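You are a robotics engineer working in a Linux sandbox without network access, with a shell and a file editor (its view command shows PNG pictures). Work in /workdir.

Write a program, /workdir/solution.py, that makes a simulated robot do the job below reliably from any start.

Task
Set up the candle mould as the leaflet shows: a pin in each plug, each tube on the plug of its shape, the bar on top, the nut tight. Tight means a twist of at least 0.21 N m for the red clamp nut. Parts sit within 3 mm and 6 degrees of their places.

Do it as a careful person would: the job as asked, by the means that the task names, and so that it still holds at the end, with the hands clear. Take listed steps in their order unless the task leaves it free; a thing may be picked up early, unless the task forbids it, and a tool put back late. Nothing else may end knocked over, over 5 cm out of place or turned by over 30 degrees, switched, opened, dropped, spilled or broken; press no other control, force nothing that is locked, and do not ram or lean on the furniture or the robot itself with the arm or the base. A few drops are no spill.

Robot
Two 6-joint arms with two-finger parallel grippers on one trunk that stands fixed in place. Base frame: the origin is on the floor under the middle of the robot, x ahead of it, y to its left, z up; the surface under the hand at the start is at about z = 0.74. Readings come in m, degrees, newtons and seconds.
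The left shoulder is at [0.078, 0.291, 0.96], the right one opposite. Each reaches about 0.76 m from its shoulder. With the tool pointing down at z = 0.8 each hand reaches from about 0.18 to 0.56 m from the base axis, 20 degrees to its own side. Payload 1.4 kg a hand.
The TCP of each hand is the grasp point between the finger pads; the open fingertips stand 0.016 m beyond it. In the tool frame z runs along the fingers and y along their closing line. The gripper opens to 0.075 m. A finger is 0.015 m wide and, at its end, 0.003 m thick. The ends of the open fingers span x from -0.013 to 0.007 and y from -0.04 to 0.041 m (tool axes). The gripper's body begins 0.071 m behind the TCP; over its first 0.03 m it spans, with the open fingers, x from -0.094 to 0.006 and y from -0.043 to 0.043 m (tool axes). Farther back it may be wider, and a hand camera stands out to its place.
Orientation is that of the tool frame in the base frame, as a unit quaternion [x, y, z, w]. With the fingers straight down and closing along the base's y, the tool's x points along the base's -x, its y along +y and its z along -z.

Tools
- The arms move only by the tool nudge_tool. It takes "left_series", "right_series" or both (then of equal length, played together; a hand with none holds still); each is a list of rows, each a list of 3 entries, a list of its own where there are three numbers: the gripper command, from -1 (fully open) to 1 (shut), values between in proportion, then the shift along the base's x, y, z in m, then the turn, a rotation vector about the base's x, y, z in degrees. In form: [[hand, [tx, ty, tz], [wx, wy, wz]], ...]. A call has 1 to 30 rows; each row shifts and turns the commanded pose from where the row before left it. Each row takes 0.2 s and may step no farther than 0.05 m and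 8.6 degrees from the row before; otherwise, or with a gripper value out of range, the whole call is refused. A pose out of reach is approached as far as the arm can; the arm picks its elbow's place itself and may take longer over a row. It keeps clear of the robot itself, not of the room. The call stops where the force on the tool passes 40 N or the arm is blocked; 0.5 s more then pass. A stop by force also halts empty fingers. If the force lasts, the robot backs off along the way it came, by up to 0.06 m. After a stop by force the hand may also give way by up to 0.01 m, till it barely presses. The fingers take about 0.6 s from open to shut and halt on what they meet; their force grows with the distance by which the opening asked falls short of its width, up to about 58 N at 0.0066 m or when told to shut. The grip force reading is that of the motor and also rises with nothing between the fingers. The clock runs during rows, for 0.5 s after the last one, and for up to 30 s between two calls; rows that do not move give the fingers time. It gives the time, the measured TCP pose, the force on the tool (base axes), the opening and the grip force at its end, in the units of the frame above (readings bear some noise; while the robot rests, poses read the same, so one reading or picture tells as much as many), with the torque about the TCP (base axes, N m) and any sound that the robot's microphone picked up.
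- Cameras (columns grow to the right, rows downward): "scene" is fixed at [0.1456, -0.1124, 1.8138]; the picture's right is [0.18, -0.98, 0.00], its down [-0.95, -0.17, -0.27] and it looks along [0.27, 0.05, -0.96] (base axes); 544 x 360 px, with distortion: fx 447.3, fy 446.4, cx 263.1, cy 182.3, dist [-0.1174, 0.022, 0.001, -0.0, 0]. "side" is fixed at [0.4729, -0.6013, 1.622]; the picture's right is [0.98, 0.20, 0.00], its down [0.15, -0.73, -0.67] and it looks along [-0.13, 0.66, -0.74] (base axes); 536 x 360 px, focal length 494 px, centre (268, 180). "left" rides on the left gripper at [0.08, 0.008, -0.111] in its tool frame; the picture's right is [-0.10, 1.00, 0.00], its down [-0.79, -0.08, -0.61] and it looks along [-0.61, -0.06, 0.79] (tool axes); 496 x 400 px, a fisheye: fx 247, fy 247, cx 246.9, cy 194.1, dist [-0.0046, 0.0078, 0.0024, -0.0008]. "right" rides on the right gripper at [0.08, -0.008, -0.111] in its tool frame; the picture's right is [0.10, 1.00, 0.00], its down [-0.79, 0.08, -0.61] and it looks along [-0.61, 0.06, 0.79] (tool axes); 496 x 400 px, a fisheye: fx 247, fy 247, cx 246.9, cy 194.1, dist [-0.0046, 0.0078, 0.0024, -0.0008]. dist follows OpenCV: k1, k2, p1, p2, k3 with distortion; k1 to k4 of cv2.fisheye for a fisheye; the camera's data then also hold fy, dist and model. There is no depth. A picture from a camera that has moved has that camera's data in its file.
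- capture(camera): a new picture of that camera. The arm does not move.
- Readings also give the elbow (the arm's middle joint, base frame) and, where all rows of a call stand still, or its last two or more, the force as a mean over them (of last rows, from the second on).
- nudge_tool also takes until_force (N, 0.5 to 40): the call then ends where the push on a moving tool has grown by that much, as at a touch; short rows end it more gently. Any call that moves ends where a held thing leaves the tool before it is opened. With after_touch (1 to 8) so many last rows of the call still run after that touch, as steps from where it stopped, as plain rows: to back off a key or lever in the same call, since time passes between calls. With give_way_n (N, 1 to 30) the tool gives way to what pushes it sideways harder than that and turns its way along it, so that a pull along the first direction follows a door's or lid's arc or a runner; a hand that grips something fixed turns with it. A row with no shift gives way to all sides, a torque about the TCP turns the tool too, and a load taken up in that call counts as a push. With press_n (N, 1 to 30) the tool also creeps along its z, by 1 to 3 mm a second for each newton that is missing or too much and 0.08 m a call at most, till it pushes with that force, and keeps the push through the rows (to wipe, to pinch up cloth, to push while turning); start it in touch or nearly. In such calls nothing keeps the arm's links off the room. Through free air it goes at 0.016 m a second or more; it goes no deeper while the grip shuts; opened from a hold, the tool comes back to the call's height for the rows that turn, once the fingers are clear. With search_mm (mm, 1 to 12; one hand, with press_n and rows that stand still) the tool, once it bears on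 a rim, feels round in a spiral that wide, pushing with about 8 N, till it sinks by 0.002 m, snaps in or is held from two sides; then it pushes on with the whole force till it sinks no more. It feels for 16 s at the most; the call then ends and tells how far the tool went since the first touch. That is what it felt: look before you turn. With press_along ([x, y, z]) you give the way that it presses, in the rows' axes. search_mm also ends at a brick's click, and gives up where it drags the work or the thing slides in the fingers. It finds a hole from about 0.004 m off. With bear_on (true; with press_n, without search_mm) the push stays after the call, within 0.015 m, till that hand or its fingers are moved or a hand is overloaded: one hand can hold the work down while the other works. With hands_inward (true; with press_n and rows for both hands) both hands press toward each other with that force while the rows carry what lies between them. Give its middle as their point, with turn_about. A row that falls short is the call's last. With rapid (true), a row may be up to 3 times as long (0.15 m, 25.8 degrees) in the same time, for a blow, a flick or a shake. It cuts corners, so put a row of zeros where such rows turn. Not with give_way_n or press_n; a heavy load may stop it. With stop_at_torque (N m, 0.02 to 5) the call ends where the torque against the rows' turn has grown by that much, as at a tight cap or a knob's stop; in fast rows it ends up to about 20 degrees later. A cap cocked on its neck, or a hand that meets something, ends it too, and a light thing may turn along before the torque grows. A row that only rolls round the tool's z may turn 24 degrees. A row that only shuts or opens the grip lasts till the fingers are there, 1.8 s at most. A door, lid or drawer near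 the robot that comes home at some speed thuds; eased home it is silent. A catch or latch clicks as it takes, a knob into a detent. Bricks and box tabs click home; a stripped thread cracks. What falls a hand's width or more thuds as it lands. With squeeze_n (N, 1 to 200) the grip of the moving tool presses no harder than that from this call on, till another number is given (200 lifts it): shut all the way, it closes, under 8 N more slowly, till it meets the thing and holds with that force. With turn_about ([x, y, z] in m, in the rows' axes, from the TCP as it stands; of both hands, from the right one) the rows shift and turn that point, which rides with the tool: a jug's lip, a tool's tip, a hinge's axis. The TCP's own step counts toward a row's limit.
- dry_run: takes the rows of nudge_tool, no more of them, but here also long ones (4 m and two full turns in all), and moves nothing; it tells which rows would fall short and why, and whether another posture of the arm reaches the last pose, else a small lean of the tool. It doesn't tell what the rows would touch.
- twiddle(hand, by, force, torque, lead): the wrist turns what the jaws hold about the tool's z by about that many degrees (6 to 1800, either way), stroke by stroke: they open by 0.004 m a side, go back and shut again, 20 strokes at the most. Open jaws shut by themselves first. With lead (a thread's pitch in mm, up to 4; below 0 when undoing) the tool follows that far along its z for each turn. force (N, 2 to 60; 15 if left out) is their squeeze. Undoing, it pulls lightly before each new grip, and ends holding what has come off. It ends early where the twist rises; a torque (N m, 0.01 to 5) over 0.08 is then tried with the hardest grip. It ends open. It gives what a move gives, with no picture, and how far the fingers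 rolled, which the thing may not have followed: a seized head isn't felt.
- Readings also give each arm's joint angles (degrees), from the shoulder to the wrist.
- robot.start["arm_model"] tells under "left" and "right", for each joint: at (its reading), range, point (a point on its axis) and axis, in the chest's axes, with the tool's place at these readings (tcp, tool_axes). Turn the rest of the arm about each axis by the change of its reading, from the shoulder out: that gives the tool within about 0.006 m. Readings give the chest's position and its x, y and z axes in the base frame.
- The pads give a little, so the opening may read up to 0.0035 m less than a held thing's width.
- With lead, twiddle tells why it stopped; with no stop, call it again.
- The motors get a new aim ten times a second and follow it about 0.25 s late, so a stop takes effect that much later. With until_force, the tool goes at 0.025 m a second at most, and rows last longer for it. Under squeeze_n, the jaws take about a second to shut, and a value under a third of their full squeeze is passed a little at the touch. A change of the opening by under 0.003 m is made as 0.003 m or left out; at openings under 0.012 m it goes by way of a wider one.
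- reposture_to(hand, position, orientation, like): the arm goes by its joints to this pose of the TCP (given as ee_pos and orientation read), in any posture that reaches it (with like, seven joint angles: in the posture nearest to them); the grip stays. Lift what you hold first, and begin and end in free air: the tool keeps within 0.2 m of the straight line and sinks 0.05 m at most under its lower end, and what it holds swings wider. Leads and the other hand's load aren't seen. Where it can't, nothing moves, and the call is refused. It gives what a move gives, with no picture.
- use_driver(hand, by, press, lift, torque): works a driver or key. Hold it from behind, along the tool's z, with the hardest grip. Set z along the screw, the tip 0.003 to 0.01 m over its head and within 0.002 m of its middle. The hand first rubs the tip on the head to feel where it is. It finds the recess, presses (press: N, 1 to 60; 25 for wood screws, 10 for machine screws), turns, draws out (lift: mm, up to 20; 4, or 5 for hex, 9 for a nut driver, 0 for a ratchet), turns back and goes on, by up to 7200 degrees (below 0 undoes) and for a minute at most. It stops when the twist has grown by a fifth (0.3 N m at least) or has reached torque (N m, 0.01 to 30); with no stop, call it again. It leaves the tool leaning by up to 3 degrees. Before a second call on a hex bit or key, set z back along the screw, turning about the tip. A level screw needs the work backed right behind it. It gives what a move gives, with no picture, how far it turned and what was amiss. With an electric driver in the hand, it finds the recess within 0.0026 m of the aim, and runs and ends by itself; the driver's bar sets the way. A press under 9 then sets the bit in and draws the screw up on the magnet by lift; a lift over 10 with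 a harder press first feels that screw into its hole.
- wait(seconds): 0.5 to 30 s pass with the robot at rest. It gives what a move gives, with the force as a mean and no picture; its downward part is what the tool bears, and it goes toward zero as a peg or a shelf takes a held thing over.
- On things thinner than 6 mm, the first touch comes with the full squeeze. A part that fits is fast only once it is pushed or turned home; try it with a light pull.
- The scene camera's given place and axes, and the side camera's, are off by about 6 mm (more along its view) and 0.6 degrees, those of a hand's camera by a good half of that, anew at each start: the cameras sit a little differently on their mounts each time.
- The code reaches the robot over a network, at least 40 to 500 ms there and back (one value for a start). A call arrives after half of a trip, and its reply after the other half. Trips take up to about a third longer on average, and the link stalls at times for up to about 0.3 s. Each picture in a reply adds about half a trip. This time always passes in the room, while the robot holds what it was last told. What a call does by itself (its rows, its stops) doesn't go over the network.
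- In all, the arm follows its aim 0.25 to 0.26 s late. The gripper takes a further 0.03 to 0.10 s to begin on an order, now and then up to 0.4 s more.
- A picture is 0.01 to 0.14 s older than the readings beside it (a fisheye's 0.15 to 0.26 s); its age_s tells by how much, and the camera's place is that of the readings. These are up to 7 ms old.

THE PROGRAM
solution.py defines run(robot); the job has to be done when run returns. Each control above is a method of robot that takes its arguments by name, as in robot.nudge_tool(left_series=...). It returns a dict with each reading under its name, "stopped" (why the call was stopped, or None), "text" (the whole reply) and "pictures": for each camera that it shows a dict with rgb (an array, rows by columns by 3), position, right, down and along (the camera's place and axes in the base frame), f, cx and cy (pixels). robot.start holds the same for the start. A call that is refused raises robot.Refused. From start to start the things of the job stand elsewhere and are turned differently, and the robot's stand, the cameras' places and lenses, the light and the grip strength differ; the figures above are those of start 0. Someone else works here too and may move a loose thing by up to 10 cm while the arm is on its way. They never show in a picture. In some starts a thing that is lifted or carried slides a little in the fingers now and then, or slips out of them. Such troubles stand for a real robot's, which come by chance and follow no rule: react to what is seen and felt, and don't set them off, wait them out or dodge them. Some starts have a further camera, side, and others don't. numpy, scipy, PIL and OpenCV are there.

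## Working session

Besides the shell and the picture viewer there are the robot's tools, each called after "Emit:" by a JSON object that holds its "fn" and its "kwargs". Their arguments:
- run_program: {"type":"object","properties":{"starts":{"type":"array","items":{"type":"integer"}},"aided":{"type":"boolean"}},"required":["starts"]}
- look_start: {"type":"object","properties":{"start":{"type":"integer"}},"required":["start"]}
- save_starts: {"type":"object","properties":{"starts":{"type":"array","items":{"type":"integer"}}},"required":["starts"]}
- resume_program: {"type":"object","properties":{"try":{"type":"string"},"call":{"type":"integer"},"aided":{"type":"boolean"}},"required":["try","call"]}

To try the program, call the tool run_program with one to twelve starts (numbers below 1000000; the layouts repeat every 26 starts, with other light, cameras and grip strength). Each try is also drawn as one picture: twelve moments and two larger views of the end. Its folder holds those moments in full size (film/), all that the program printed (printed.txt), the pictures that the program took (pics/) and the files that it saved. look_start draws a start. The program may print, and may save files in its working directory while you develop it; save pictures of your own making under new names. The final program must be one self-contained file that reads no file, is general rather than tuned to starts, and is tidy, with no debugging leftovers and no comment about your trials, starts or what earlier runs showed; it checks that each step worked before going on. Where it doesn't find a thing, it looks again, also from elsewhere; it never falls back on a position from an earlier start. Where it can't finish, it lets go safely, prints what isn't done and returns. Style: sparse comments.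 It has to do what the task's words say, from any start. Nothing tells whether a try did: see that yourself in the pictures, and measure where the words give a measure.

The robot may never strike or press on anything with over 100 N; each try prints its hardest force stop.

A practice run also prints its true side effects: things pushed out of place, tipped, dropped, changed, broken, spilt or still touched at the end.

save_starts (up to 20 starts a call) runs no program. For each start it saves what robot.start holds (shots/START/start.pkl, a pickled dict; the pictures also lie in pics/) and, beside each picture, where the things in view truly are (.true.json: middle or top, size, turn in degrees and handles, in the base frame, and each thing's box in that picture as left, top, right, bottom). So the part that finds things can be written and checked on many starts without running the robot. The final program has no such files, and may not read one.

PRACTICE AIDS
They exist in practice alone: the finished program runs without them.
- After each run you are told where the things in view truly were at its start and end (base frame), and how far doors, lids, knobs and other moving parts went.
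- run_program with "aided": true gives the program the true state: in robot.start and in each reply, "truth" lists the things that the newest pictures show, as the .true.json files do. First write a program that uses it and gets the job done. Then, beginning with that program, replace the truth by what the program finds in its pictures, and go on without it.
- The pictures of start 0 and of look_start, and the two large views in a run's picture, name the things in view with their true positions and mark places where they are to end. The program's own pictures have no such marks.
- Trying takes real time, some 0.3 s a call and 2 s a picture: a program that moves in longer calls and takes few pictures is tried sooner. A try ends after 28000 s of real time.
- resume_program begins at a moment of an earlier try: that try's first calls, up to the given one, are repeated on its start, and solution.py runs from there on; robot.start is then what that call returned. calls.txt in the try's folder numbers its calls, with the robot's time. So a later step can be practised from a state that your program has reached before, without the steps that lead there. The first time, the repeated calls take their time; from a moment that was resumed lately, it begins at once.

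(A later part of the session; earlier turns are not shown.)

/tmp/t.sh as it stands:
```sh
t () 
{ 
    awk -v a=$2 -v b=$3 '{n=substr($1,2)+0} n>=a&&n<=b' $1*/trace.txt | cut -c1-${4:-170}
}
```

Emit:
{"fn": "run_program", "kwargs": {"starts": [0,1,2,5,7,9,11,13], "aided": true}}

```text
start 0: the program ran to its end; ended at 547 s after 225 calls; force stops 0; side effects: none; picture: runs/025_start0/film.png
truly, at the start (base frame, m): wick pin middle [0.395, -0.145, 0.793], turned -57.0 degrees; wick pin middle [0.425, -0.126, 0.793], turned -57.0 degrees; wick pin middle [0.455, -0.106, 0.793], turned -57.0 degrees; wick pin middle [0.485, -0.087, 0.793], turned -57.0 degrees; round mould tube middle [0.568, 0.186, 0.775], turned 140.0 degrees; square mould tube middle [0.353, 0.316, 0.775], turned 22.0 degrees; oval mould tube middle [0.565, 0.085, 0.775], turned -101.0 degrees; hexagonal mould tube middle [0.517, 0.406, 0.775], turned 115.0 degrees; wick bar middle [0.331, 0.132, 0.745], turned 83.0 degrees; red clamp nut middle [0.558, -0.028, 0.747], turned -121.0 degrees; indigo ring tile middle [0.349, -0.415, 0.754], turned -82.0 degrees; orange ring tile middle [0.349, -0.327, 0.754], turned -82.0 degrees; magenta ring tile middle [0.423, -0.415, 0.754], turned -98.0 degrees; candle mould base middle [0.48, 0.145, 0.796], turned -90.0 degrees; yellow ring tile middle [0.423, -0.327, 0.754], turned -98.0 degrees; green ring tile middle [0.349, -0.239, 0.754], turned -98.0 degrees
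truly, at the end (base frame, m): wick pin middle [0.481, 0.045, 0.805], turned -45.0 degrees; wick pin middle [0.479, 0.1, 0.805], turned -60.0 degrees; wick pin middle [0.455, -0.105, 0.793], turned -57.0 degrees; wick pin middle [0.484, -0.086, 0.793], turned -57.0 degrees; round mould tube middle [0.581, 0.288, 0.763], turned 39.0 degrees; square mould tube middle [0.331, 0.385, 0.761], turned 42.0 degrees; oval mould tube middle [0.568, 0.084, 0.775], turned -101.0 degrees; hexagonal mould tube middle [0.571, 0.224, 0.764], turned 86.0 degrees; wick bar middle [0.333, 0.133, 0.745], turned 83.0 degrees; red clamp nut middle [0.565, 0.027, 0.747], turned -128.0 degrees; leaflet middle [0.712, 0.145, 0.873], turned -90.0 degrees; candle mould base middle [0.48, 0.145, 0.796], turned -90.0 degrees; indigo ring tile middle [0.349, -0.415, 0.754], turned -82.0 degrees; leaflet middle [0.909, 0.1, 0.873], turned 90.0 degrees; wick pin block middle [0.437, -0.114, 0.753], turned -57.0 degrees; orange ring tile middle [0.349, -0.327, 0.754], turned -82.0 degrees
[103 264s] ! dropped square tube 12 30 [([0.331, 0.385, 0.761], 42.0, 90)]
[121 304s] ! dropped oval tube 5 13 [([0.568, 0.084, 0.775], -101.0, 0)]
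[138 344s] ! dropped round tube 3 15 [([0.58, 0.283, 0.763], 40.0, 90)]
[151 374s] ! moved round mould tube [0.58, 0.283, 0.763] -> [0.581, 0.288, 0.763] 40.0 39.0 tilt 90
[155 383s] ! dropped hexagonal tube 15 23 [([0.571, 0.224, 0.764], 86.0, 90)]
[174 426s] ! dropped bar 2 12 [([0.333, 0.133, 0.745], 83.0, 0)]
[178 439s] ! moved red clamp nut [0.558, -0.028, 0.747] -> [0.567, 0.022, 0.747] -121.0 -128.0 tilt 0
[195 474s] ! dropped nut 7 23 [([0.565, 0.027, 0.747], -128.0, 0)]
[212 517s] ! dropped pin 5 21 []
[225 546s] DONE

start 1: the program ran to its end; ended at 438 s after 213 calls; force stops 0; side effects: none; picture: runs/025_start1/film.png
truly, at the start (base frame, m): wick pin middle [0.406, -0.287, 0.793], turned -97.0 degrees; wick pin middle [0.442, -0.291, 0.793], turned -97.0 degrees; wick pin middle [0.478, -0.295, 0.793], turned -97.0 degrees; wick pin middle [0.514, -0.299, 0.793], turned -97.0 degrees; round mould tube middle [0.6, 0.209, 0.775], turned -155.0 degrees; square mould tube middle [0.518, 0.173, 0.775], turned 175.0 degrees; oval mould tube middle [0.39, 0.217, 0.775], turned 42.0 degrees; hexagonal mould tube middle [0.573, 0.089, 0.775], turned -1.0 degrees; wick bar middle [0.358, -0.043, 0.745], turned -78.0 degrees; red clamp nut middle [0.324, -0.246, 0.747], turned -68.0 degrees; green ring tile middle [0.349, -0.439, 0.754], turned -98.0 degrees; orange ring tile middle [0.349, -0.527, 0.754], turned -82.0 degrees; candle mould base middle [0.48, -0.055, 0.796], turned -90.0 degrees; indigo ring tile middle [0.349, -0.615, 0.754], turned -82.0 degrees; teal ring tile middle [0.423, -0.439, 0.754], turned -86.0 degrees; yellow ring tile middle [0.423, -0.527, 0.754], turned -98.0 degrees
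truly, at the end (base frame, m): wick pin middle [0.481, 0.046, 0.805], turned -44.0 degrees; wick pin middle [0.478, -0.011, 0.805], turned -73.0 degrees; wick pin middle [0.478, -0.296, 0.793], turned -96.0 degrees; wick pin middle [0.514, -0.3, 0.793], turned -95.0 degrees; round mould tube middle [0.606, 0.211, 0.775], turned -155.0 degrees; square mould tube middle [0.53, 0.137, 0.761], turned -117.0 degrees; oval mould tube middle [0.388, 0.212, 0.775], turned 43.0 degrees; hexagonal mould tube middle [0.575, 0.089, 0.775], turned -1.0 degrees; wick bar middle [0.358, -0.043, 0.745], turned -78.0 degrees; red clamp nut middle [0.324, -0.246, 0.747], turned -68.0 degrees; orange ring tile middle [0.349, -0.527, 0.754], turned -82.0 degrees; green ring tile middle [0.349, -0.439, 0.754], turned -98.0 degrees; indigo ring tile middle [0.349, -0.615, 0.754], turned -82.0 degrees; yellow ring tile middle [0.423, -0.527, 0.754], turned -98.0 degrees; teal ring tile middle [0.423, -0.439, 0.754], turned -86.0 degrees; magenta ring tile middle [0.423, -0.615, 0.754], turned -98.0 degrees
[102 231s] ! dropped square tube 14 26 [([0.53, 0.137, 0.761], -117.0, 90)]
[124 278s] ! dropped oval tube 6 23 [([0.388, 0.212, 0.775], 43.0, 0)]
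[144 318s] ! dropped round tube 3 17 [([0.606, 0.211, 0.775], -155.0, 0)]
[155 337s] ! trouble the hexagonal tube is not where it was
[165 353s] ! trouble the hexagonal tube is not where it was
[175 369s] ! trouble the hexagonal tube is not where it was
[187 388s] ! trouble the hexagonal tube is not where it was
[200 409s] ! trouble the hexagonal tube is not where it was
[210 425s] ! trouble the hexagonal tube is not where it was
[211 431s] ! GIVE UP the hexagonal tube is not where it was
[213 437s] DONE pin 1.4/0/2 pin 2.0/0/2 pin 88.0/0/2 pin 144.0/0/2 hex 262.6/29/0 bar 152.0/12/0 nut 266.2/0/0

start 2: the program ran to its end; ended at 527 s after 240 calls; force stops 0; side effects: none; picture: runs/025_start2/film.png
truly, at the start (base frame, m): wick pin middle [0.38, -0.137, 0.793], turned -91.0 degrees; wick pin middle [0.416, -0.138, 0.793], turned -91.0 degrees; wick pin middle [0.452, -0.139, 0.793], turned -91.0 degrees; wick pin middle [0.488, -0.14, 0.793], turned -91.0 degrees; round mould tube middle [0.436, 0.225, 0.775], turned -139.0 degrees; square mould tube middle [0.642, 0.305, 0.775], turned 155.0 degrees; oval mould tube middle [0.561, 0.245, 0.775], turned -8.0 degrees; hexagonal mould tube middle [0.485, 0.305, 0.775], turned -118.0 degrees; wick bar middle [0.374, 0.048, 0.745], turned 98.0 degrees; red clamp nut middle [0.607, -0.093, 0.747], turned -137.0 degrees; orange ring tile middle [0.399, -0.427, 0.754], turned -82.0 degrees; indigo ring tile middle [0.399, -0.515, 0.754], turned -82.0 degrees; green ring tile middle [0.399, -0.339, 0.754], turned -98.0 degrees; yellow ring tile middle [0.473, -0.427, 0.754], turned -98.0 degrees; magenta ring tile middle [0.473, -0.515, 0.754], turned -98.0 degrees; teal ring tile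 middle [0.473, -0.339, 0.754], turned -86.0 degrees
truly, at the end (base frame, m): wick pin middle [0.531, -0.056, 0.805], turned -65.0 degrees; wick pin middle [0.532, 0.001, 0.805], turned -61.0 degrees; wick pin middle [0.619, -0.036, 0.742], turned -166.0 degrees; wick pin middle [0.487, -0.14, 0.793], turned -91.0 degrees; round mould tube middle [0.436, 0.226, 0.775], turned -139.0 degrees; square mould tube middle [0.648, 0.308, 0.775], turned 155.0 degrees; oval mould tube middle [0.587, 0.24, 0.758], turned 96.0 degrees; hexagonal mould tube middle [0.586, 0.155, 0.777], turned 1.0 degrees; wick bar middle [0.389, 0.082, 0.752], turned 163.0 degrees; red clamp nut middle [0.611, -0.093, 0.747], turned -131.0 degrees; candle mould base middle [0.53, 0.045, 0.796], turned -90.0 degrees; leaflet middle [0.752, 0.039, 0.873], turned -90.0 degrees; wick pin block middle [0.432, -0.138, 0.753], turned -91.0 degrees; indigo ring tile middle [0.399, -0.515, 0.754], turned -82.0 degrees; orange ring tile middle [0.399, -0.427, 0.754], turned -82.0 degrees; green ring tile middle [0.399, -0.339, 0.754], turned -98.0 degrees
[106 241s] ! dropped square tube 3 20 [([0.648, 0.308, 0.775], 155.0, 0)]
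[123 276s] ! slip [('oval moul', [0.586, 0.242, 0.759], 90)] hand [558.1 246.5 838.9]
[127 284s] ! dropped oval tube 10 24 [([0.587, 0.24, 0.758], 96.0, 90)]
[144 318s] ! dropped round tube 2 13 [([0.436, 0.226, 0.775], -139.0, 0)]
[162 356s] ! dropped hexagonal tube 14 24 [([0.586, 0.155, 0.777], 1.0, 122)]
[166 367s] ! moved wick bar [0.374, 0.048, 0.745] -> [0.387, 0.134, 0.745] 98.0 97.0 tilt 0
[167 367s] ! trouble the bar is not where it was
[188 412s] ! dropped bar 20 40 [([0.389, 0.082, 0.752], 163.0, 7)]
[207 450s] ! dropped nut 5 13 [([0.611, -0.093, 0.747], -131.0, 0)]
[226 491s] ! dropped pin 10 18 [([0.619, -0.036, 0.742], -166.0, 90)]
[240 526s] DONE

start 5: the program ran to its end; ended at 506 s after 221 calls; force stops 0; side effects: none; picture: runs/025_start5/film.png
truly, at the start (base frame, m): wick pin middle [0.408, -0.15, 0.793], turned -96.0 degrees; wick pin middle [0.444, -0.153, 0.793], turned -96.0 degrees; wick pin middle [0.479, -0.157, 0.793], turned -96.0 degrees; wick pin middle [0.515, -0.16, 0.793], turned -96.0 degrees; round mould tube middle [0.525, 0.236, 0.775], turned 152.0 degrees; square mould tube middle [0.573, 0.317, 0.775], turned 62.0 degrees; oval mould tube middle [0.355, 0.279, 0.775], turned -74.0 degrees; hexagonal mould tube middle [0.443, 0.245, 0.775], turned -5.0 degrees; wick bar middle [0.327, 0.081, 0.745], turned 81.0 degrees; red clamp nut middle [0.571, -0.272, 0.747], turned 48.0 degrees; orange ring tile middle [0.349, -0.427, 0.754], turned -82.0 degrees; indigo ring tile middle [0.349, -0.515, 0.754], turned -82.0 degrees; green ring tile middle [0.349, -0.339, 0.754], turned -98.0 degrees; yellow ring tile middle [0.423, -0.427, 0.754], turned -98.0 degrees; magenta ring tile middle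 [0.423, -0.515, 0.754], turned -98.0 degrees; teal ring tile middle [0.423, -0.339, 0.754], turned -86.0 degrees
truly, at the end (base frame, m): wick pin middle [0.479, -0.056, 0.805], turned -60.0 degrees; wick pin middle [0.479, 0.0, 0.805], turned -61.0 degrees; wick pin middle [0.553, -0.005, 0.742], turned 163.0 degrees; wick pin middle [0.515, -0.16, 0.793], turned -95.0 degrees; round mould tube middle [0.53, 0.236, 0.775], turned 152.0 degrees; square mould tube middle [0.559, 0.289, 0.775], turned 55.0 degrees; oval mould tube middle [0.356, 0.279, 0.775], turned -74.0 degrees; hexagonal mould tube middle [0.468, 0.329, 0.775], turned -9.0 degrees; wick bar middle [0.372, 0.062, 0.745], turned 84.0 degrees; red clamp nut middle [0.556, -0.116, 0.747], turned 93.0 degrees; leaflet middle [0.672, 0.04, 0.873], turned -89.0 degrees; candle mould base middle [0.48, 0.045, 0.796], turned -90.0 degrees; wick pin block middle [0.461, -0.153, 0.753], turned -95.0 degrees; red ring tile middle [0.571, -0.339, 0.754], turned -86.0 degrees; violet ring tile middle [0.497, -0.339, 0.754], turned -90.0 degrees; leaflet middle [0.909, 0.0, 0.873], turned 90.0 degrees
[101 242s] ! dropped square tube 8 19 [([0.559, 0.289, 0.775], 55.0, 0)]
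[120 284s] ! dropped oval tube 2 22 [([0.356, 0.279, 0.775], -74.0, 0)]
[137 320s] ! dropped round tube 4 11 [([0.53, 0.236, 0.775], 152.0, 0)]
[140 328s] ! moved hexagonal mould tube [0.443, 0.245, 0.775] -> [0.465, 0.331, 0.775] -5.0 -9.0 tilt 0
[158 365s] ! dropped hexagonal tube 6 25 [([0.468, 0.329, 0.775], -9.0, 0)]
[177 406s] ! dropped bar 8 15 [([0.372, 0.062, 0.745], 84.0, 0)]
[197 450s] ! dropped nut 15 24 [([0.556, -0.116, 0.747], 93.0, 0)]
[217 496s] ! dropped pin 10 19 [([0.553, -0.005, 0.742], 163.0, 90)]
[221 505s] DONE

start 7: the program ran to its end; ended at 607 s after 240 calls; force stops 0; side effects: none; picture: runs/025_start7/film.png
truly, at the start (base frame, m): wick pin middle [0.403, -0.18, 0.793], turned -110.0 degrees; wick pin middle [0.437, -0.193, 0.793], turned -110.0 degrees; wick pin middle [0.47, -0.205, 0.793], turned -110.0 degrees; wick pin middle [0.504, -0.218, 0.793], turned -110.0 degrees; round mould tube middle [0.564, 0.079, 0.775], turned 177.0 degrees; square mould tube middle [0.385, 0.258, 0.775], turned -17.0 degrees; oval mould tube middle [0.678, 0.303, 0.775], turned -87.0 degrees; hexagonal mould tube middle [0.509, 0.267, 0.775], turned 140.0 degrees; wick bar middle [0.384, -0.004, 0.745], turned -82.0 degrees; red clamp nut middle [0.568, 0.002, 0.747], turned 162.0 degrees; orange ring tile middle [0.349, -0.427, 0.754], turned -82.0 degrees; indigo ring tile middle [0.349, -0.515, 0.754], turned -82.0 degrees; green ring tile middle [0.349, -0.339, 0.754], turned -98.0 degrees; yellow ring tile middle [0.423, -0.427, 0.754], turned -98.0 degrees; magenta ring tile middle [0.423, -0.515, 0.754], turned -98.0 degrees; candle mould base middle [0.48, 0.045, 0.796], turned -90.0 degrees
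truly, at the end (base frame, m): wick pin middle [0.479, 0.143, 0.805], turned -59.0 degrees; wick pin middle [0.48, 0.088, 0.805], turned -90.0 degrees; wick pin middle [0.475, -0.219, 0.801], turned -113.0 degrees; wick pin middle [0.502, -0.22, 0.793], turned -111.0 degrees; round mould tube middle [0.58, 0.104, 0.775], turned 159.0 degrees; square mould tube middle [0.386, 0.256, 0.775], turned -17.0 degrees; oval mould tube middle [0.63, 0.352, 0.758], turned 58.0 degrees; hexagonal mould tube middle [0.566, 0.163, 0.761], turned 89.0 degrees; wick bar middle [0.385, -0.006, 0.745], turned -83.0 degrees; red clamp nut middle [0.564, 0.0, 0.747], turned 164.0 degrees; candle mould base middle [0.48, 0.045, 0.796], turned -90.0 degrees; leaflet middle [0.713, 0.045, 0.873], turned -90.0 degrees; indigo ring tile middle [0.349, -0.515, 0.754], turned -82.0 degrees; orange ring tile middle [0.349, -0.427, 0.754], turned -82.0 degrees; green ring tile middle [0.349, -0.339, 0.754], turned -98.0 degrees; magenta ring tile middle [0.423, -0.515, 0.754], turned -98.0 degrees
[106 280s] ! dropped square tube 2 21 [([0.386, 0.256, 0.775], -17.0, 0)]
[127 331s] ! dropped oval tube 4 27 [([0.63, 0.352, 0.758], 58.0, 90)]
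[145 375s] ! dropped round tube 12 16 [([0.58, 0.104, 0.775], 159.0, 0)]
[163 419s] ! dropped hexagonal tube 11 21 [([0.566, 0.163, 0.761], 89.0, 90)]
[182 463s] ! dropped bar 3 10 [([0.385, -0.006, 0.745], -83.0, 0)]
[207 521s] ! dropped nut 7 18 [([0.564, 0.0, 0.747], 164.0, 0)]
[228 573s] ! dropped pin 6 17 [([0.475, -0.219, 0.801], -113.0, 24)]
[240 605s] DONE

start 9: the program ran to its end; ended at 498 s after 223 calls; force stops 0; side effects: mould oval was dropped, not set down; mould square was dropped, not set down; mould round was dropped, not set down; picture: runs/025_start9/film.png
truly, at the start (base frame, m): wick pin middle [0.377, -0.147, 0.793], turned -99.0 degrees; wick pin middle [0.413, -0.152, 0.793], turned -99.0 degrees; wick pin middle [0.448, -0.158, 0.793], turned -99.0 degrees; wick pin middle [0.484, -0.164, 0.793], turned -99.0 degrees; round mould tube middle [0.564, 0.143, 0.775], turned -28.0 degrees; square mould tube middle [0.407, 0.326, 0.775], turned -100.0 degrees; oval mould tube middle [0.552, 0.276, 0.775], turned 174.0 degrees; hexagonal mould tube middle [0.338, 0.215, 0.775], turned -46.0 degrees; wick bar middle [0.357, 0.033, 0.745], turned -101.0 degrees; red clamp nut middle [0.562, -0.145, 0.747], turned 150.0 degrees; wick pin block middle [0.43, -0.153, 0.753], turned -99.0 degrees; candle mould base middle [0.48, 0.045, 0.796], turned -90.0 degrees; green ring tile middle [0.349, -0.339, 0.754], turned -98.0 degrees; teal ring tile middle [0.423, -0.339, 0.754], turned -86.0 degrees; violet ring tile middle [0.497, -0.339, 0.754], turned -90.0 degrees; orange ring tile middle [0.349, -0.427, 0.754], turned -82.0 degrees
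truly, at the end (base frame, m): wick pin middle [0.482, 0.146, 0.805], turned -62.0 degrees; wick pin middle [0.479, 0.089, 0.805], turned -91.0 degrees; wick pin middle [0.448, -0.16, 0.793], turned -100.0 degrees; wick pin middle [0.483, -0.165, 0.793], turned -99.0 degrees; round mould tube middle [0.592, 0.136, 0.778], turned 30.0 degrees; square mould tube middle [0.41, 0.327, 0.775], turned -102.0 degrees; oval mould tube middle [0.585, 0.219, 0.759], turned -158.0 degrees; hexagonal mould tube middle [0.337, 0.215, 0.775], turned -46.0 degrees; wick bar middle [0.359, 0.032, 0.745], turned -100.0 degrees; red clamp nut middle [0.569, -0.146, 0.747], turned 148.0 degrees; leaflet middle [0.712, 0.045, 0.873], turned -90.0 degrees; candle mould base middle [0.48, 0.045, 0.796], turned -90.0 degrees; indigo ring tile middle [0.349, -0.515, 0.754], turned -82.0 degrees; orange ring tile middle [0.349, -0.427, 0.754], turned -82.0 degrees; green ring tile middle [0.349, -0.339, 0.754], turned -98.0 degrees; magenta ring tile middle [0.423, -0.515, 0.754], turned -98.0 degrees
[103 244s] ! dropped square tube 7 22 [([0.41, 0.327, 0.775], -102.0, 0)]
[123 288s] ! dropped oval tube 8 26 [([0.585, 0.219, 0.759], -158.0, 90)]
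[142 328s] ! dropped round tube 9 13 [([0.592, 0.136, 0.778], 30.0, 58)]
[160 366s] ! dropped hexagonal tube 3 23 [([0.337, 0.215, 0.775], -46.0, 0)]
[179 405s] ! dropped bar 4 12 [([0.359, 0.032, 0.745], -100.0, 0)]
[198 445s] ! dropped nut 4 18 [([0.569, -0.146, 0.747], 148.0, 0)]
[215 483s] ! dropped pin 2 16 []
[223 498s] DONE

start 11: the program ran to its end; ended at 494 s after 229 calls; force stops 0; side effects: mould round was dropped, not set down; mould oval was dropped, not set down; mould hexagonal was dropped, not set down; picture: runs/025_start11/film.png
truly, at the start (base frame, m): wick pin middle [0.363, -0.157, 0.793], turned -103.0 degrees; wick pin middle [0.398, -0.165, 0.793], turned -103.0 degrees; wick pin middle [0.433, -0.174, 0.793], turned -103.0 degrees; wick pin middle [0.468, -0.182, 0.793], turned -103.0 degrees; round mould tube middle [0.475, 0.302, 0.775], turned 59.0 degrees; square mould tube middle [0.332, 0.223, 0.775], turned 30.0 degrees; oval mould tube middle [0.439, 0.224, 0.775], turned -131.0 degrees; hexagonal mould tube middle [0.322, 0.32, 0.775], turned -173.0 degrees; wick bar middle [0.392, 0.041, 0.745], turned -91.0 degrees; red clamp nut middle [0.321, -0.006, 0.747], turned 49.0 degrees; wick pin block middle [0.415, -0.168, 0.753], turned -103.0 degrees; candle mould base middle [0.48, 0.045, 0.796], turned -90.0 degrees; green ring tile middle [0.349, -0.339, 0.754], turned -98.0 degrees; teal ring tile middle [0.423, -0.339, 0.754], turned -86.0 degrees; violet ring tile middle [0.497, -0.339, 0.754], turned -90.0 degrees; leaflet middle [0.685, 0.034, 0.873], turned -92.0 degrees
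truly, at the end (base frame, m): wick pin middle [0.479, -0.056, 0.805], turned -73.0 degrees; wick pin middle [0.479, 0.0, 0.805], turned -74.0 degrees; wick pin middle [0.544, 0.041, 0.742], turned 160.0 degrees; wick pin middle [0.467, -0.182, 0.793], turned -102.0 degrees; round mould tube middle [0.522, 0.217, 0.763], turned 58.0 degrees; square mould tube middle [0.329, 0.229, 0.775], turned 39.0 degrees; oval mould tube middle [0.408, 0.199, 0.758], turned 64.0 degrees; hexagonal mould tube middle [0.369, 0.298, 0.775], turned -178.0 degrees; wick bar middle [0.392, 0.036, 0.745], turned -88.0 degrees; red clamp nut middle [0.322, -0.008, 0.747], turned 49.0 degrees; candle mould base middle [0.48, 0.045, 0.796], turned -90.0 degrees; leaflet middle [0.685, 0.034, 0.873], turned -92.0 degrees; indigo ring tile middle [0.349, -0.515, 0.754], turned -82.0 degrees; orange ring tile middle [0.349, -0.427, 0.754], turned -82.0 degrees; green ring tile middle [0.349, -0.339, 0.754], turned -98.0 degrees; magenta ring tile middle [0.423, -0.515, 0.754], turned -98.0 degrees
[100 229s] ! dropped square tube 3 19 [([0.336, 0.223, 0.775], 31.0, 0)]
[113 258s] ! moved square mould tube [0.336, 0.223, 0.775] -> [0.329, 0.229, 0.775] 31.0 39.0 tilt 0
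[119 271s] ! dropped oval tube 14 35 [([0.407, 0.194, 0.758], -122.0, 90)]
[136 304s] ! dropped round tube 8 14 [([0.522, 0.217, 0.763], 58.0, 90)]
[156 346s] ! dropped hexagonal tube 10 27 [([0.369, 0.298, 0.775], -178.0, 0)]
[171 374s] ! moved oval mould tube [0.407, 0.194, 0.758] -> [0.408, 0.199, 0.758] 58.0 64.0 tilt 90
[176 385s] ! dropped bar 4 10 [([0.392, 0.036, 0.745], -88.0, 0)]
[195 422s] ! dropped nut 4 18 [([0.322, -0.008, 0.747], 49.0, 0)]
[215 468s] ! dropped pin 13 20 [([0.544, 0.041, 0.742], 160.0, 90)]
[229 494s] DONE

start 13: the program ran to its end; ended at 494 s after 232 calls; force stops 0; side effects: mould square was dropped, not set down; mould bar was dropped, not set down; mould hexagonal was dropped, not set down; picture: runs/025_start13/film.png
truly, at the start (base frame, m): wick pin middle [0.481, -0.136, 0.793], turned -98.0 degrees; wick pin middle [0.517, -0.142, 0.793], turned -98.0 degrees; wick pin middle [0.552, -0.147, 0.793], turned -98.0 degrees; wick pin middle [0.588, -0.152, 0.793], turned -98.0 degrees; round mould tube middle [0.431, 0.35, 0.775], turned 91.0 degrees; square mould tube middle [0.399, 0.214, 0.775], turned -75.0 degrees; oval mould tube middle [0.595, 0.332, 0.775], turned -15.0 degrees; hexagonal mould tube middle [0.517, 0.375, 0.775], turned -112.0 degrees; wick bar middle [0.414, -0.05, 0.745], turned -96.0 degrees; red clamp nut middle [0.441, 0.115, 0.747], turned 88.0 degrees; indigo ring tile middle [0.399, -0.465, 0.754], turned -82.0 degrees; orange ring tile middle [0.399, -0.377, 0.754], turned -82.0 degrees; green ring tile middle [0.399, -0.289, 0.754], turned -98.0 degrees; magenta ring tile middle [0.473, -0.465, 0.754], turned -98.0 degrees; yellow ring tile middle [0.473, -0.377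, 0.754], turned -98.0 degrees; candle mould base middle [0.53, 0.095, 0.796], turned -90.0 degrees
truly, at the end (base frame, m): wick pin middle [0.529, -0.006, 0.805], turned -73.0 degrees; wick pin middle [0.529, 0.05, 0.805], turned -75.0 degrees; wick pin middle [0.569, -0.236, 0.742], turned 52.0 degrees; wick pin middle [0.586, -0.153, 0.793], turned -98.0 degrees; round mould tube middle [0.435, 0.354, 0.775], turned 91.0 degrees; square mould tube middle [0.416, 0.232, 0.761], turned -133.0 degrees; oval mould tube middle [0.601, 0.333, 0.775], turned -15.0 degrees; hexagonal mould tube middle [0.515, 0.378, 0.775], turned -112.0 degrees; wick bar middle [0.411, -0.053, 0.745], turned -98.0 degrees; red clamp nut middle [0.446, 0.114, 0.747], turned 86.0 degrees; candle mould base middle [0.53, 0.095, 0.796], turned -90.0 degrees; indigo ring tile middle [0.399, -0.465, 0.754], turned -82.0 degrees; leaflet middle [0.761, 0.095, 0.873], turned -90.0 degrees; orange ring tile middle [0.399, -0.377, 0.754], turned -82.0 degrees; magenta ring tile middle [0.473, -0.465, 0.754], turned -98.0 degrees; wick pin block middle [0.531, -0.143, 0.753], turned -98.0 degrees
[105 233s] ! dropped square tube 20 28 [([0.416, 0.232, 0.761], -133.0, 90)]
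[126 277s] ! dropped oval tube 5 25 [([0.601, 0.333, 0.775], -15.0, 0)]
[143 309s] ! dropped round tube 4 15 [([0.435, 0.354, 0.775], 91.0, 0)]
[162 347s] ! dropped hexagonal tube 7 27 [([0.515, 0.378, 0.775], -112.0, 0)]
[182 387s] ! dropped bar 6 14 [([0.411, -0.053, 0.745], -98.0, 0)]
[200 421s] ! dropped nut 5 15 [([0.446, 0.114, 0.747], 86.0, 0)]
[222 470s] ! dropped pin 7 27 [([0.569, -0.236, 0.742], 52.0, 90)]
[232 494s] DONE
```

```bash
cd /workdir/runs; . /tmp/t.sh; t 024_start8 300 330 200 | grep -v "line True"; cd ../dev; cat show.py; python3 show.py 024_start8 310 311 328 329 -n 2 -z 2
```

```text
[300 672s]     fit bar q 0.79 sup 70 [ 0.1 -0.5 -0.3  0.2 -0.1 -0.1]
[300 672s]     fit base q 0.83 sup 5 [-0.3 -0.  -0.   0.  -0.  -0. ]
[300 672s]     fit crown q 0.45 sup 30 [0.2 0.  0.6 0.  0.2 0.1]
[300 672s]  check [-0.  22.8 45.7 -0.   0.1  0. ] gap 17.1 hold [-0.8 -0.  -0.4  0.2 -0.2  0. ] err [ 0.   0.8 -0.5] (0.0, 1)
[303 677s]     fit bar q 0.80 sup 70 [ 0.  -0.5 -0.2  0.1 -0.1 -0.1]
[303 677s]     fit base q 0.73 sup 4 [-0.3 -0.  -0.   0.  -0.  -0.1]
[303 677s]     fit crown q 0.52 sup 34 [0.3 0.3 0.1 0.1 0.2 0.1]
[303 677s]  check [ 0.4 24.  31.1  0.2  0.1  0.1] gap 17.1 hold [-0.7 -0.  -0.4  0.2 -0.1  0. ] err [ 0.4  0.9 -1.1] (0.0, 1)
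[305 683s]  push to 13.0 [ 0.8 -0.1 19.4 -0.1 -0.4 -0. ] F [4.7, 3.3, -0.1] true (array([ 1. , -1. , 20.2]), 0.0, 0) [-2. -2.]/2 | [ 0. -2.]/2 | [-2.  2.]/2 | [0. 4.]/3
[306 690s]  turn at 19.4 [ 1.1  1.1 10.5  0.5  0.   1.3] F [7.2, 4.2, -0.8] Tz 0.15 true (array([ 0. , -1. , 11.2]), 1.0, 1) [0. 8.]/6 | [ 0. -4.]/2 | [-0.  2.]/1 | [0. 2.]/2
[307 692s]  push to -1.5 [-0.3 -0.2  3.2  0.  -0.2  1. ] F [6.0, 4.2, 0.6] true (array([ 0. , -1. ,  4.2]), 1.0, 0) [0. 8.]/7 | [ 0. -4.]/2 | [-2.  2.]/2 | [-2.  2.]/2
[308 695s]  push to -5.0 [ 0.4  0.2  0.8 -0.1 -0.1  1.1] F [5.9, 2.4, 0.3] true (array([ 0. , -1. ,  1.2]), 1.0, 0) [0. 8.]/7 | [ 0. -4.]/2 | [-0.  2.]/2 | [-2.  2.]/3
[308 695s] trouble end of trial
[309 698s] ! bar trials [2, 1, 1, 1]
[310 700s]   travel right [ 1.4  0.6 -0.4 -0.  -0.  -0. ]
[311 700s]     fit bar q 0.78 sup 68 [ 0.1 -0.5 -0.2  0.2 -0.1 -0. ]
[311 700s]     fit base q 0.80 sup 5 [-0.2 -0.  -0.   0.  -0.  -0.2]
[311 700s]     fit crown q 0.51 sup 33 [ 0.3 -0.2  0.2  0.   0.3  0.2]
[311 700s]  check [ 0.6 21.7 45.5 -0.  -0.   0. ] gap 17.1 hold [-0.7 -0.  -0.5  0.1 -0.2 -0. ] err [-0.4  0.7 -0.7] (0.0, 1)
[314 705s]     fit bar q 0.80 sup 69 [ 0.1 -0.5 -0.2  0.1 -0.1 -0. ]
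[314 705s]     fit base q 0.71 sup 4 [-0.3 -0.  -0.   0.  -0.  -0.2]
[314 705s]     fit crown q 0.50 sup 32 [0.3 0.3 0.1 0.1 0.1 0.2]
[314 705s]  check [-1.1 22.2 31.2  0.   0.3 -0. ] gap 17.1 hold [-0.7 -0.  -0.4  0.1 -0.1 -0. ] err [-0.   0.2  0. ] (0.0, 1)
[316 710s]  push to 13.0 [ 0.9 -0.2 19.4 -0.1 -0.5  0. ] F [5.5, 3.3, 2.5] true (array([ 1. , -1. , 20.2]), 0.0, 0) [ 0. -4.]/3 | [ 0. -4.]/2 | [-2.  2.]/3 | [0. 4.]/3
[317 717s]  turn at 19.4 [-0.1  4.7 21.   0.7  0.1  0.3] F [4.4, 2.5, 0.6] Tz 0.06 true (array([ 0. ,  4. , 22.2]), 1.0, 1) [2. 4.]/3 | [-2.  0.]/1 | [-2.  2.]/2 | [-2. -2.]/1
[320 722s]     fit bar q 0.79 sup 70 [ 0.  -0.6 -0.2 -0.1 -0.1 -0. ]
[320 722s]     fit base q 0.84 sup 5 [-0.2 -0.  -0.   0.  -0.  -0.3]
[320 722s]     fit crown q 0.50 sup 32 [ 0.2 -0.2  0.1  0.1  0.2  0.1]
[320 722s]  check [ 0.2 23.1 31.2  0.   0.4  0.2] gap 17.1 hold [-0.7 -0.  -0.4  0.1  0.1 -0. ] err [ 0.2  0.  -1. ] (0.0, 1)
[322 727s]  push to 13.0 [ 0.6 -1.2 21.5 -0.5 -0.2  0. ] F [6.6, 4.4, 2.5] true (array([ 1. , -2. , 22.2]), 0.0, 0) [2. 4.]/3 | [-2.  0.]/1 | [-2.  2.]/2 | [-2. -2.]/1
[323 734s]  turn at 21.5 [ 0.8  0.9 12.5  0.4  0.3  1.2] F [1.9, -0.2, -2.1] Tz 0.22 true (array([ 0. , -1. , 13.2]), 1.0, 1) [2. 8.]/6 | [-2. -2.]/2 | [-0.  2.]/1 | [0. 2.]/2
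[324 737s]  push to 0.5 [-0.4 -0.4  5.4 -0.4 -0.1  1. ] F [6.5, 2.5, -0.4] true (array([ 0. , -1. ,  6.2]), 1.0, 0) [0. 8.]/7 | [-2. -2.]/2 | [-0.  2.]/2 | [-2.  2.]/2
[325 739s]  push to -5.0 [-0.6 -0.2 -0.2 -0.4 -0.2  1. ] F [0.4, 0.5, 2.7] true (array([ 0. , -1. ,  1.2]), 1.0, 0) [ 0. 10.]/7 | [-2. -2.]/2 | [-2.  2.]/2 | [-2.  2.]/2
[327 742s]   gap 25.0 -> 25.1 force 0.1
[329 745s]     fit base q 0.73 sup 13 [-0.7  0.1 -0.5 -0.  -0.   0.1]
[329 745s]     fit crown q 0.24 sup 26 [ 0.1 -0.6  0.4 -0.   0.1  0.1]
[329 745s]     fit bar q 0.62 sup 62 [ 0.9 -0.4 -0.3  0.4  0.   3.3]
[329 745s] left [-0.4 -0.9 -0.3  0.  -0.4  3.3] (array([ 0. , -1. ,  0.2]), 3.0, 0)
[329 745s] ==== step 10 start_nut ['nut']
"""show.py RUN calls... [-z zoom] [-p part to centre on] [-n cols] [-w window px] [-r raw]"""
from lib import *
import argparse
def loadlog(run):
    d=sorted(glob.glob(f'/workdir/runs/{run}*'))[0]; log,fits=pickle.load(open(d+'/log.pkl','rb'))
    for n,k,r in log:
        for p in r.get('pictures',{}).values():
            if p['rgb'].ndim<3: p['rgb']=cv2.imdecode(p['rgb'],1)
    return log,fits
if __name__=='__main__':
    ap=argparse.ArgumentParser(); ap.add_argument('run'); ap.add_argument('calls',type=int,nargs='*'); ap.add_argument('-z',type=float,default=1.3); ap.add_argument('-p'); ap.add_argument('-n',type=int,default=3); ap.add_argument('-w',type=int,default=110); ap.add_argument('-r',action='store_true'); ap.add_argument('-o',type=int,default=0); ap.add_argument('-g',type=float,default=.75)
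    a=ap.parse_args(); log,fits=loadlog(a.run); ims=[]
    for c in a.calls:
        i=c-a.o
        while log[i][0]!='capture': i-=1
        v=View(list(log[i][2]['pictures'].values())[0]); F={}
        for n,name,uv,txt in fits:
            if n==i+a.o and (name not in F or float(txt[-4:])>=float(F[name][1][-4:])): F[name]=(uv,txt)
        crop=None
        if a.p:
            u=[uv for name,(uv,_) in F.items() if a.p==name or (a.p in name and a.p not in F)]; crop=(*(np.mean(u[0],0) if u and len(u[0]) else (247,170)),a.w,a.w)
        im=draw(v,[] if a.r else [(uv,col) for (uv,_),col in zip(F.values(),[(0,255,0),(0,255,255),(255,255,0),(255,0,255)]*3)],a.z,crop,f'{i+a.o} '+' '.join(t for _,t in F.values()),a.g)
        ims.append(im)
    H,W=max(i.shape[0] for i in ims),max(i.shape[1] for i in ims)
    sheet([cv2.copyMakeBorder(i,0,H-i.shape[0],0,W-i.shape[1],0) for i in ims],a.n)
```

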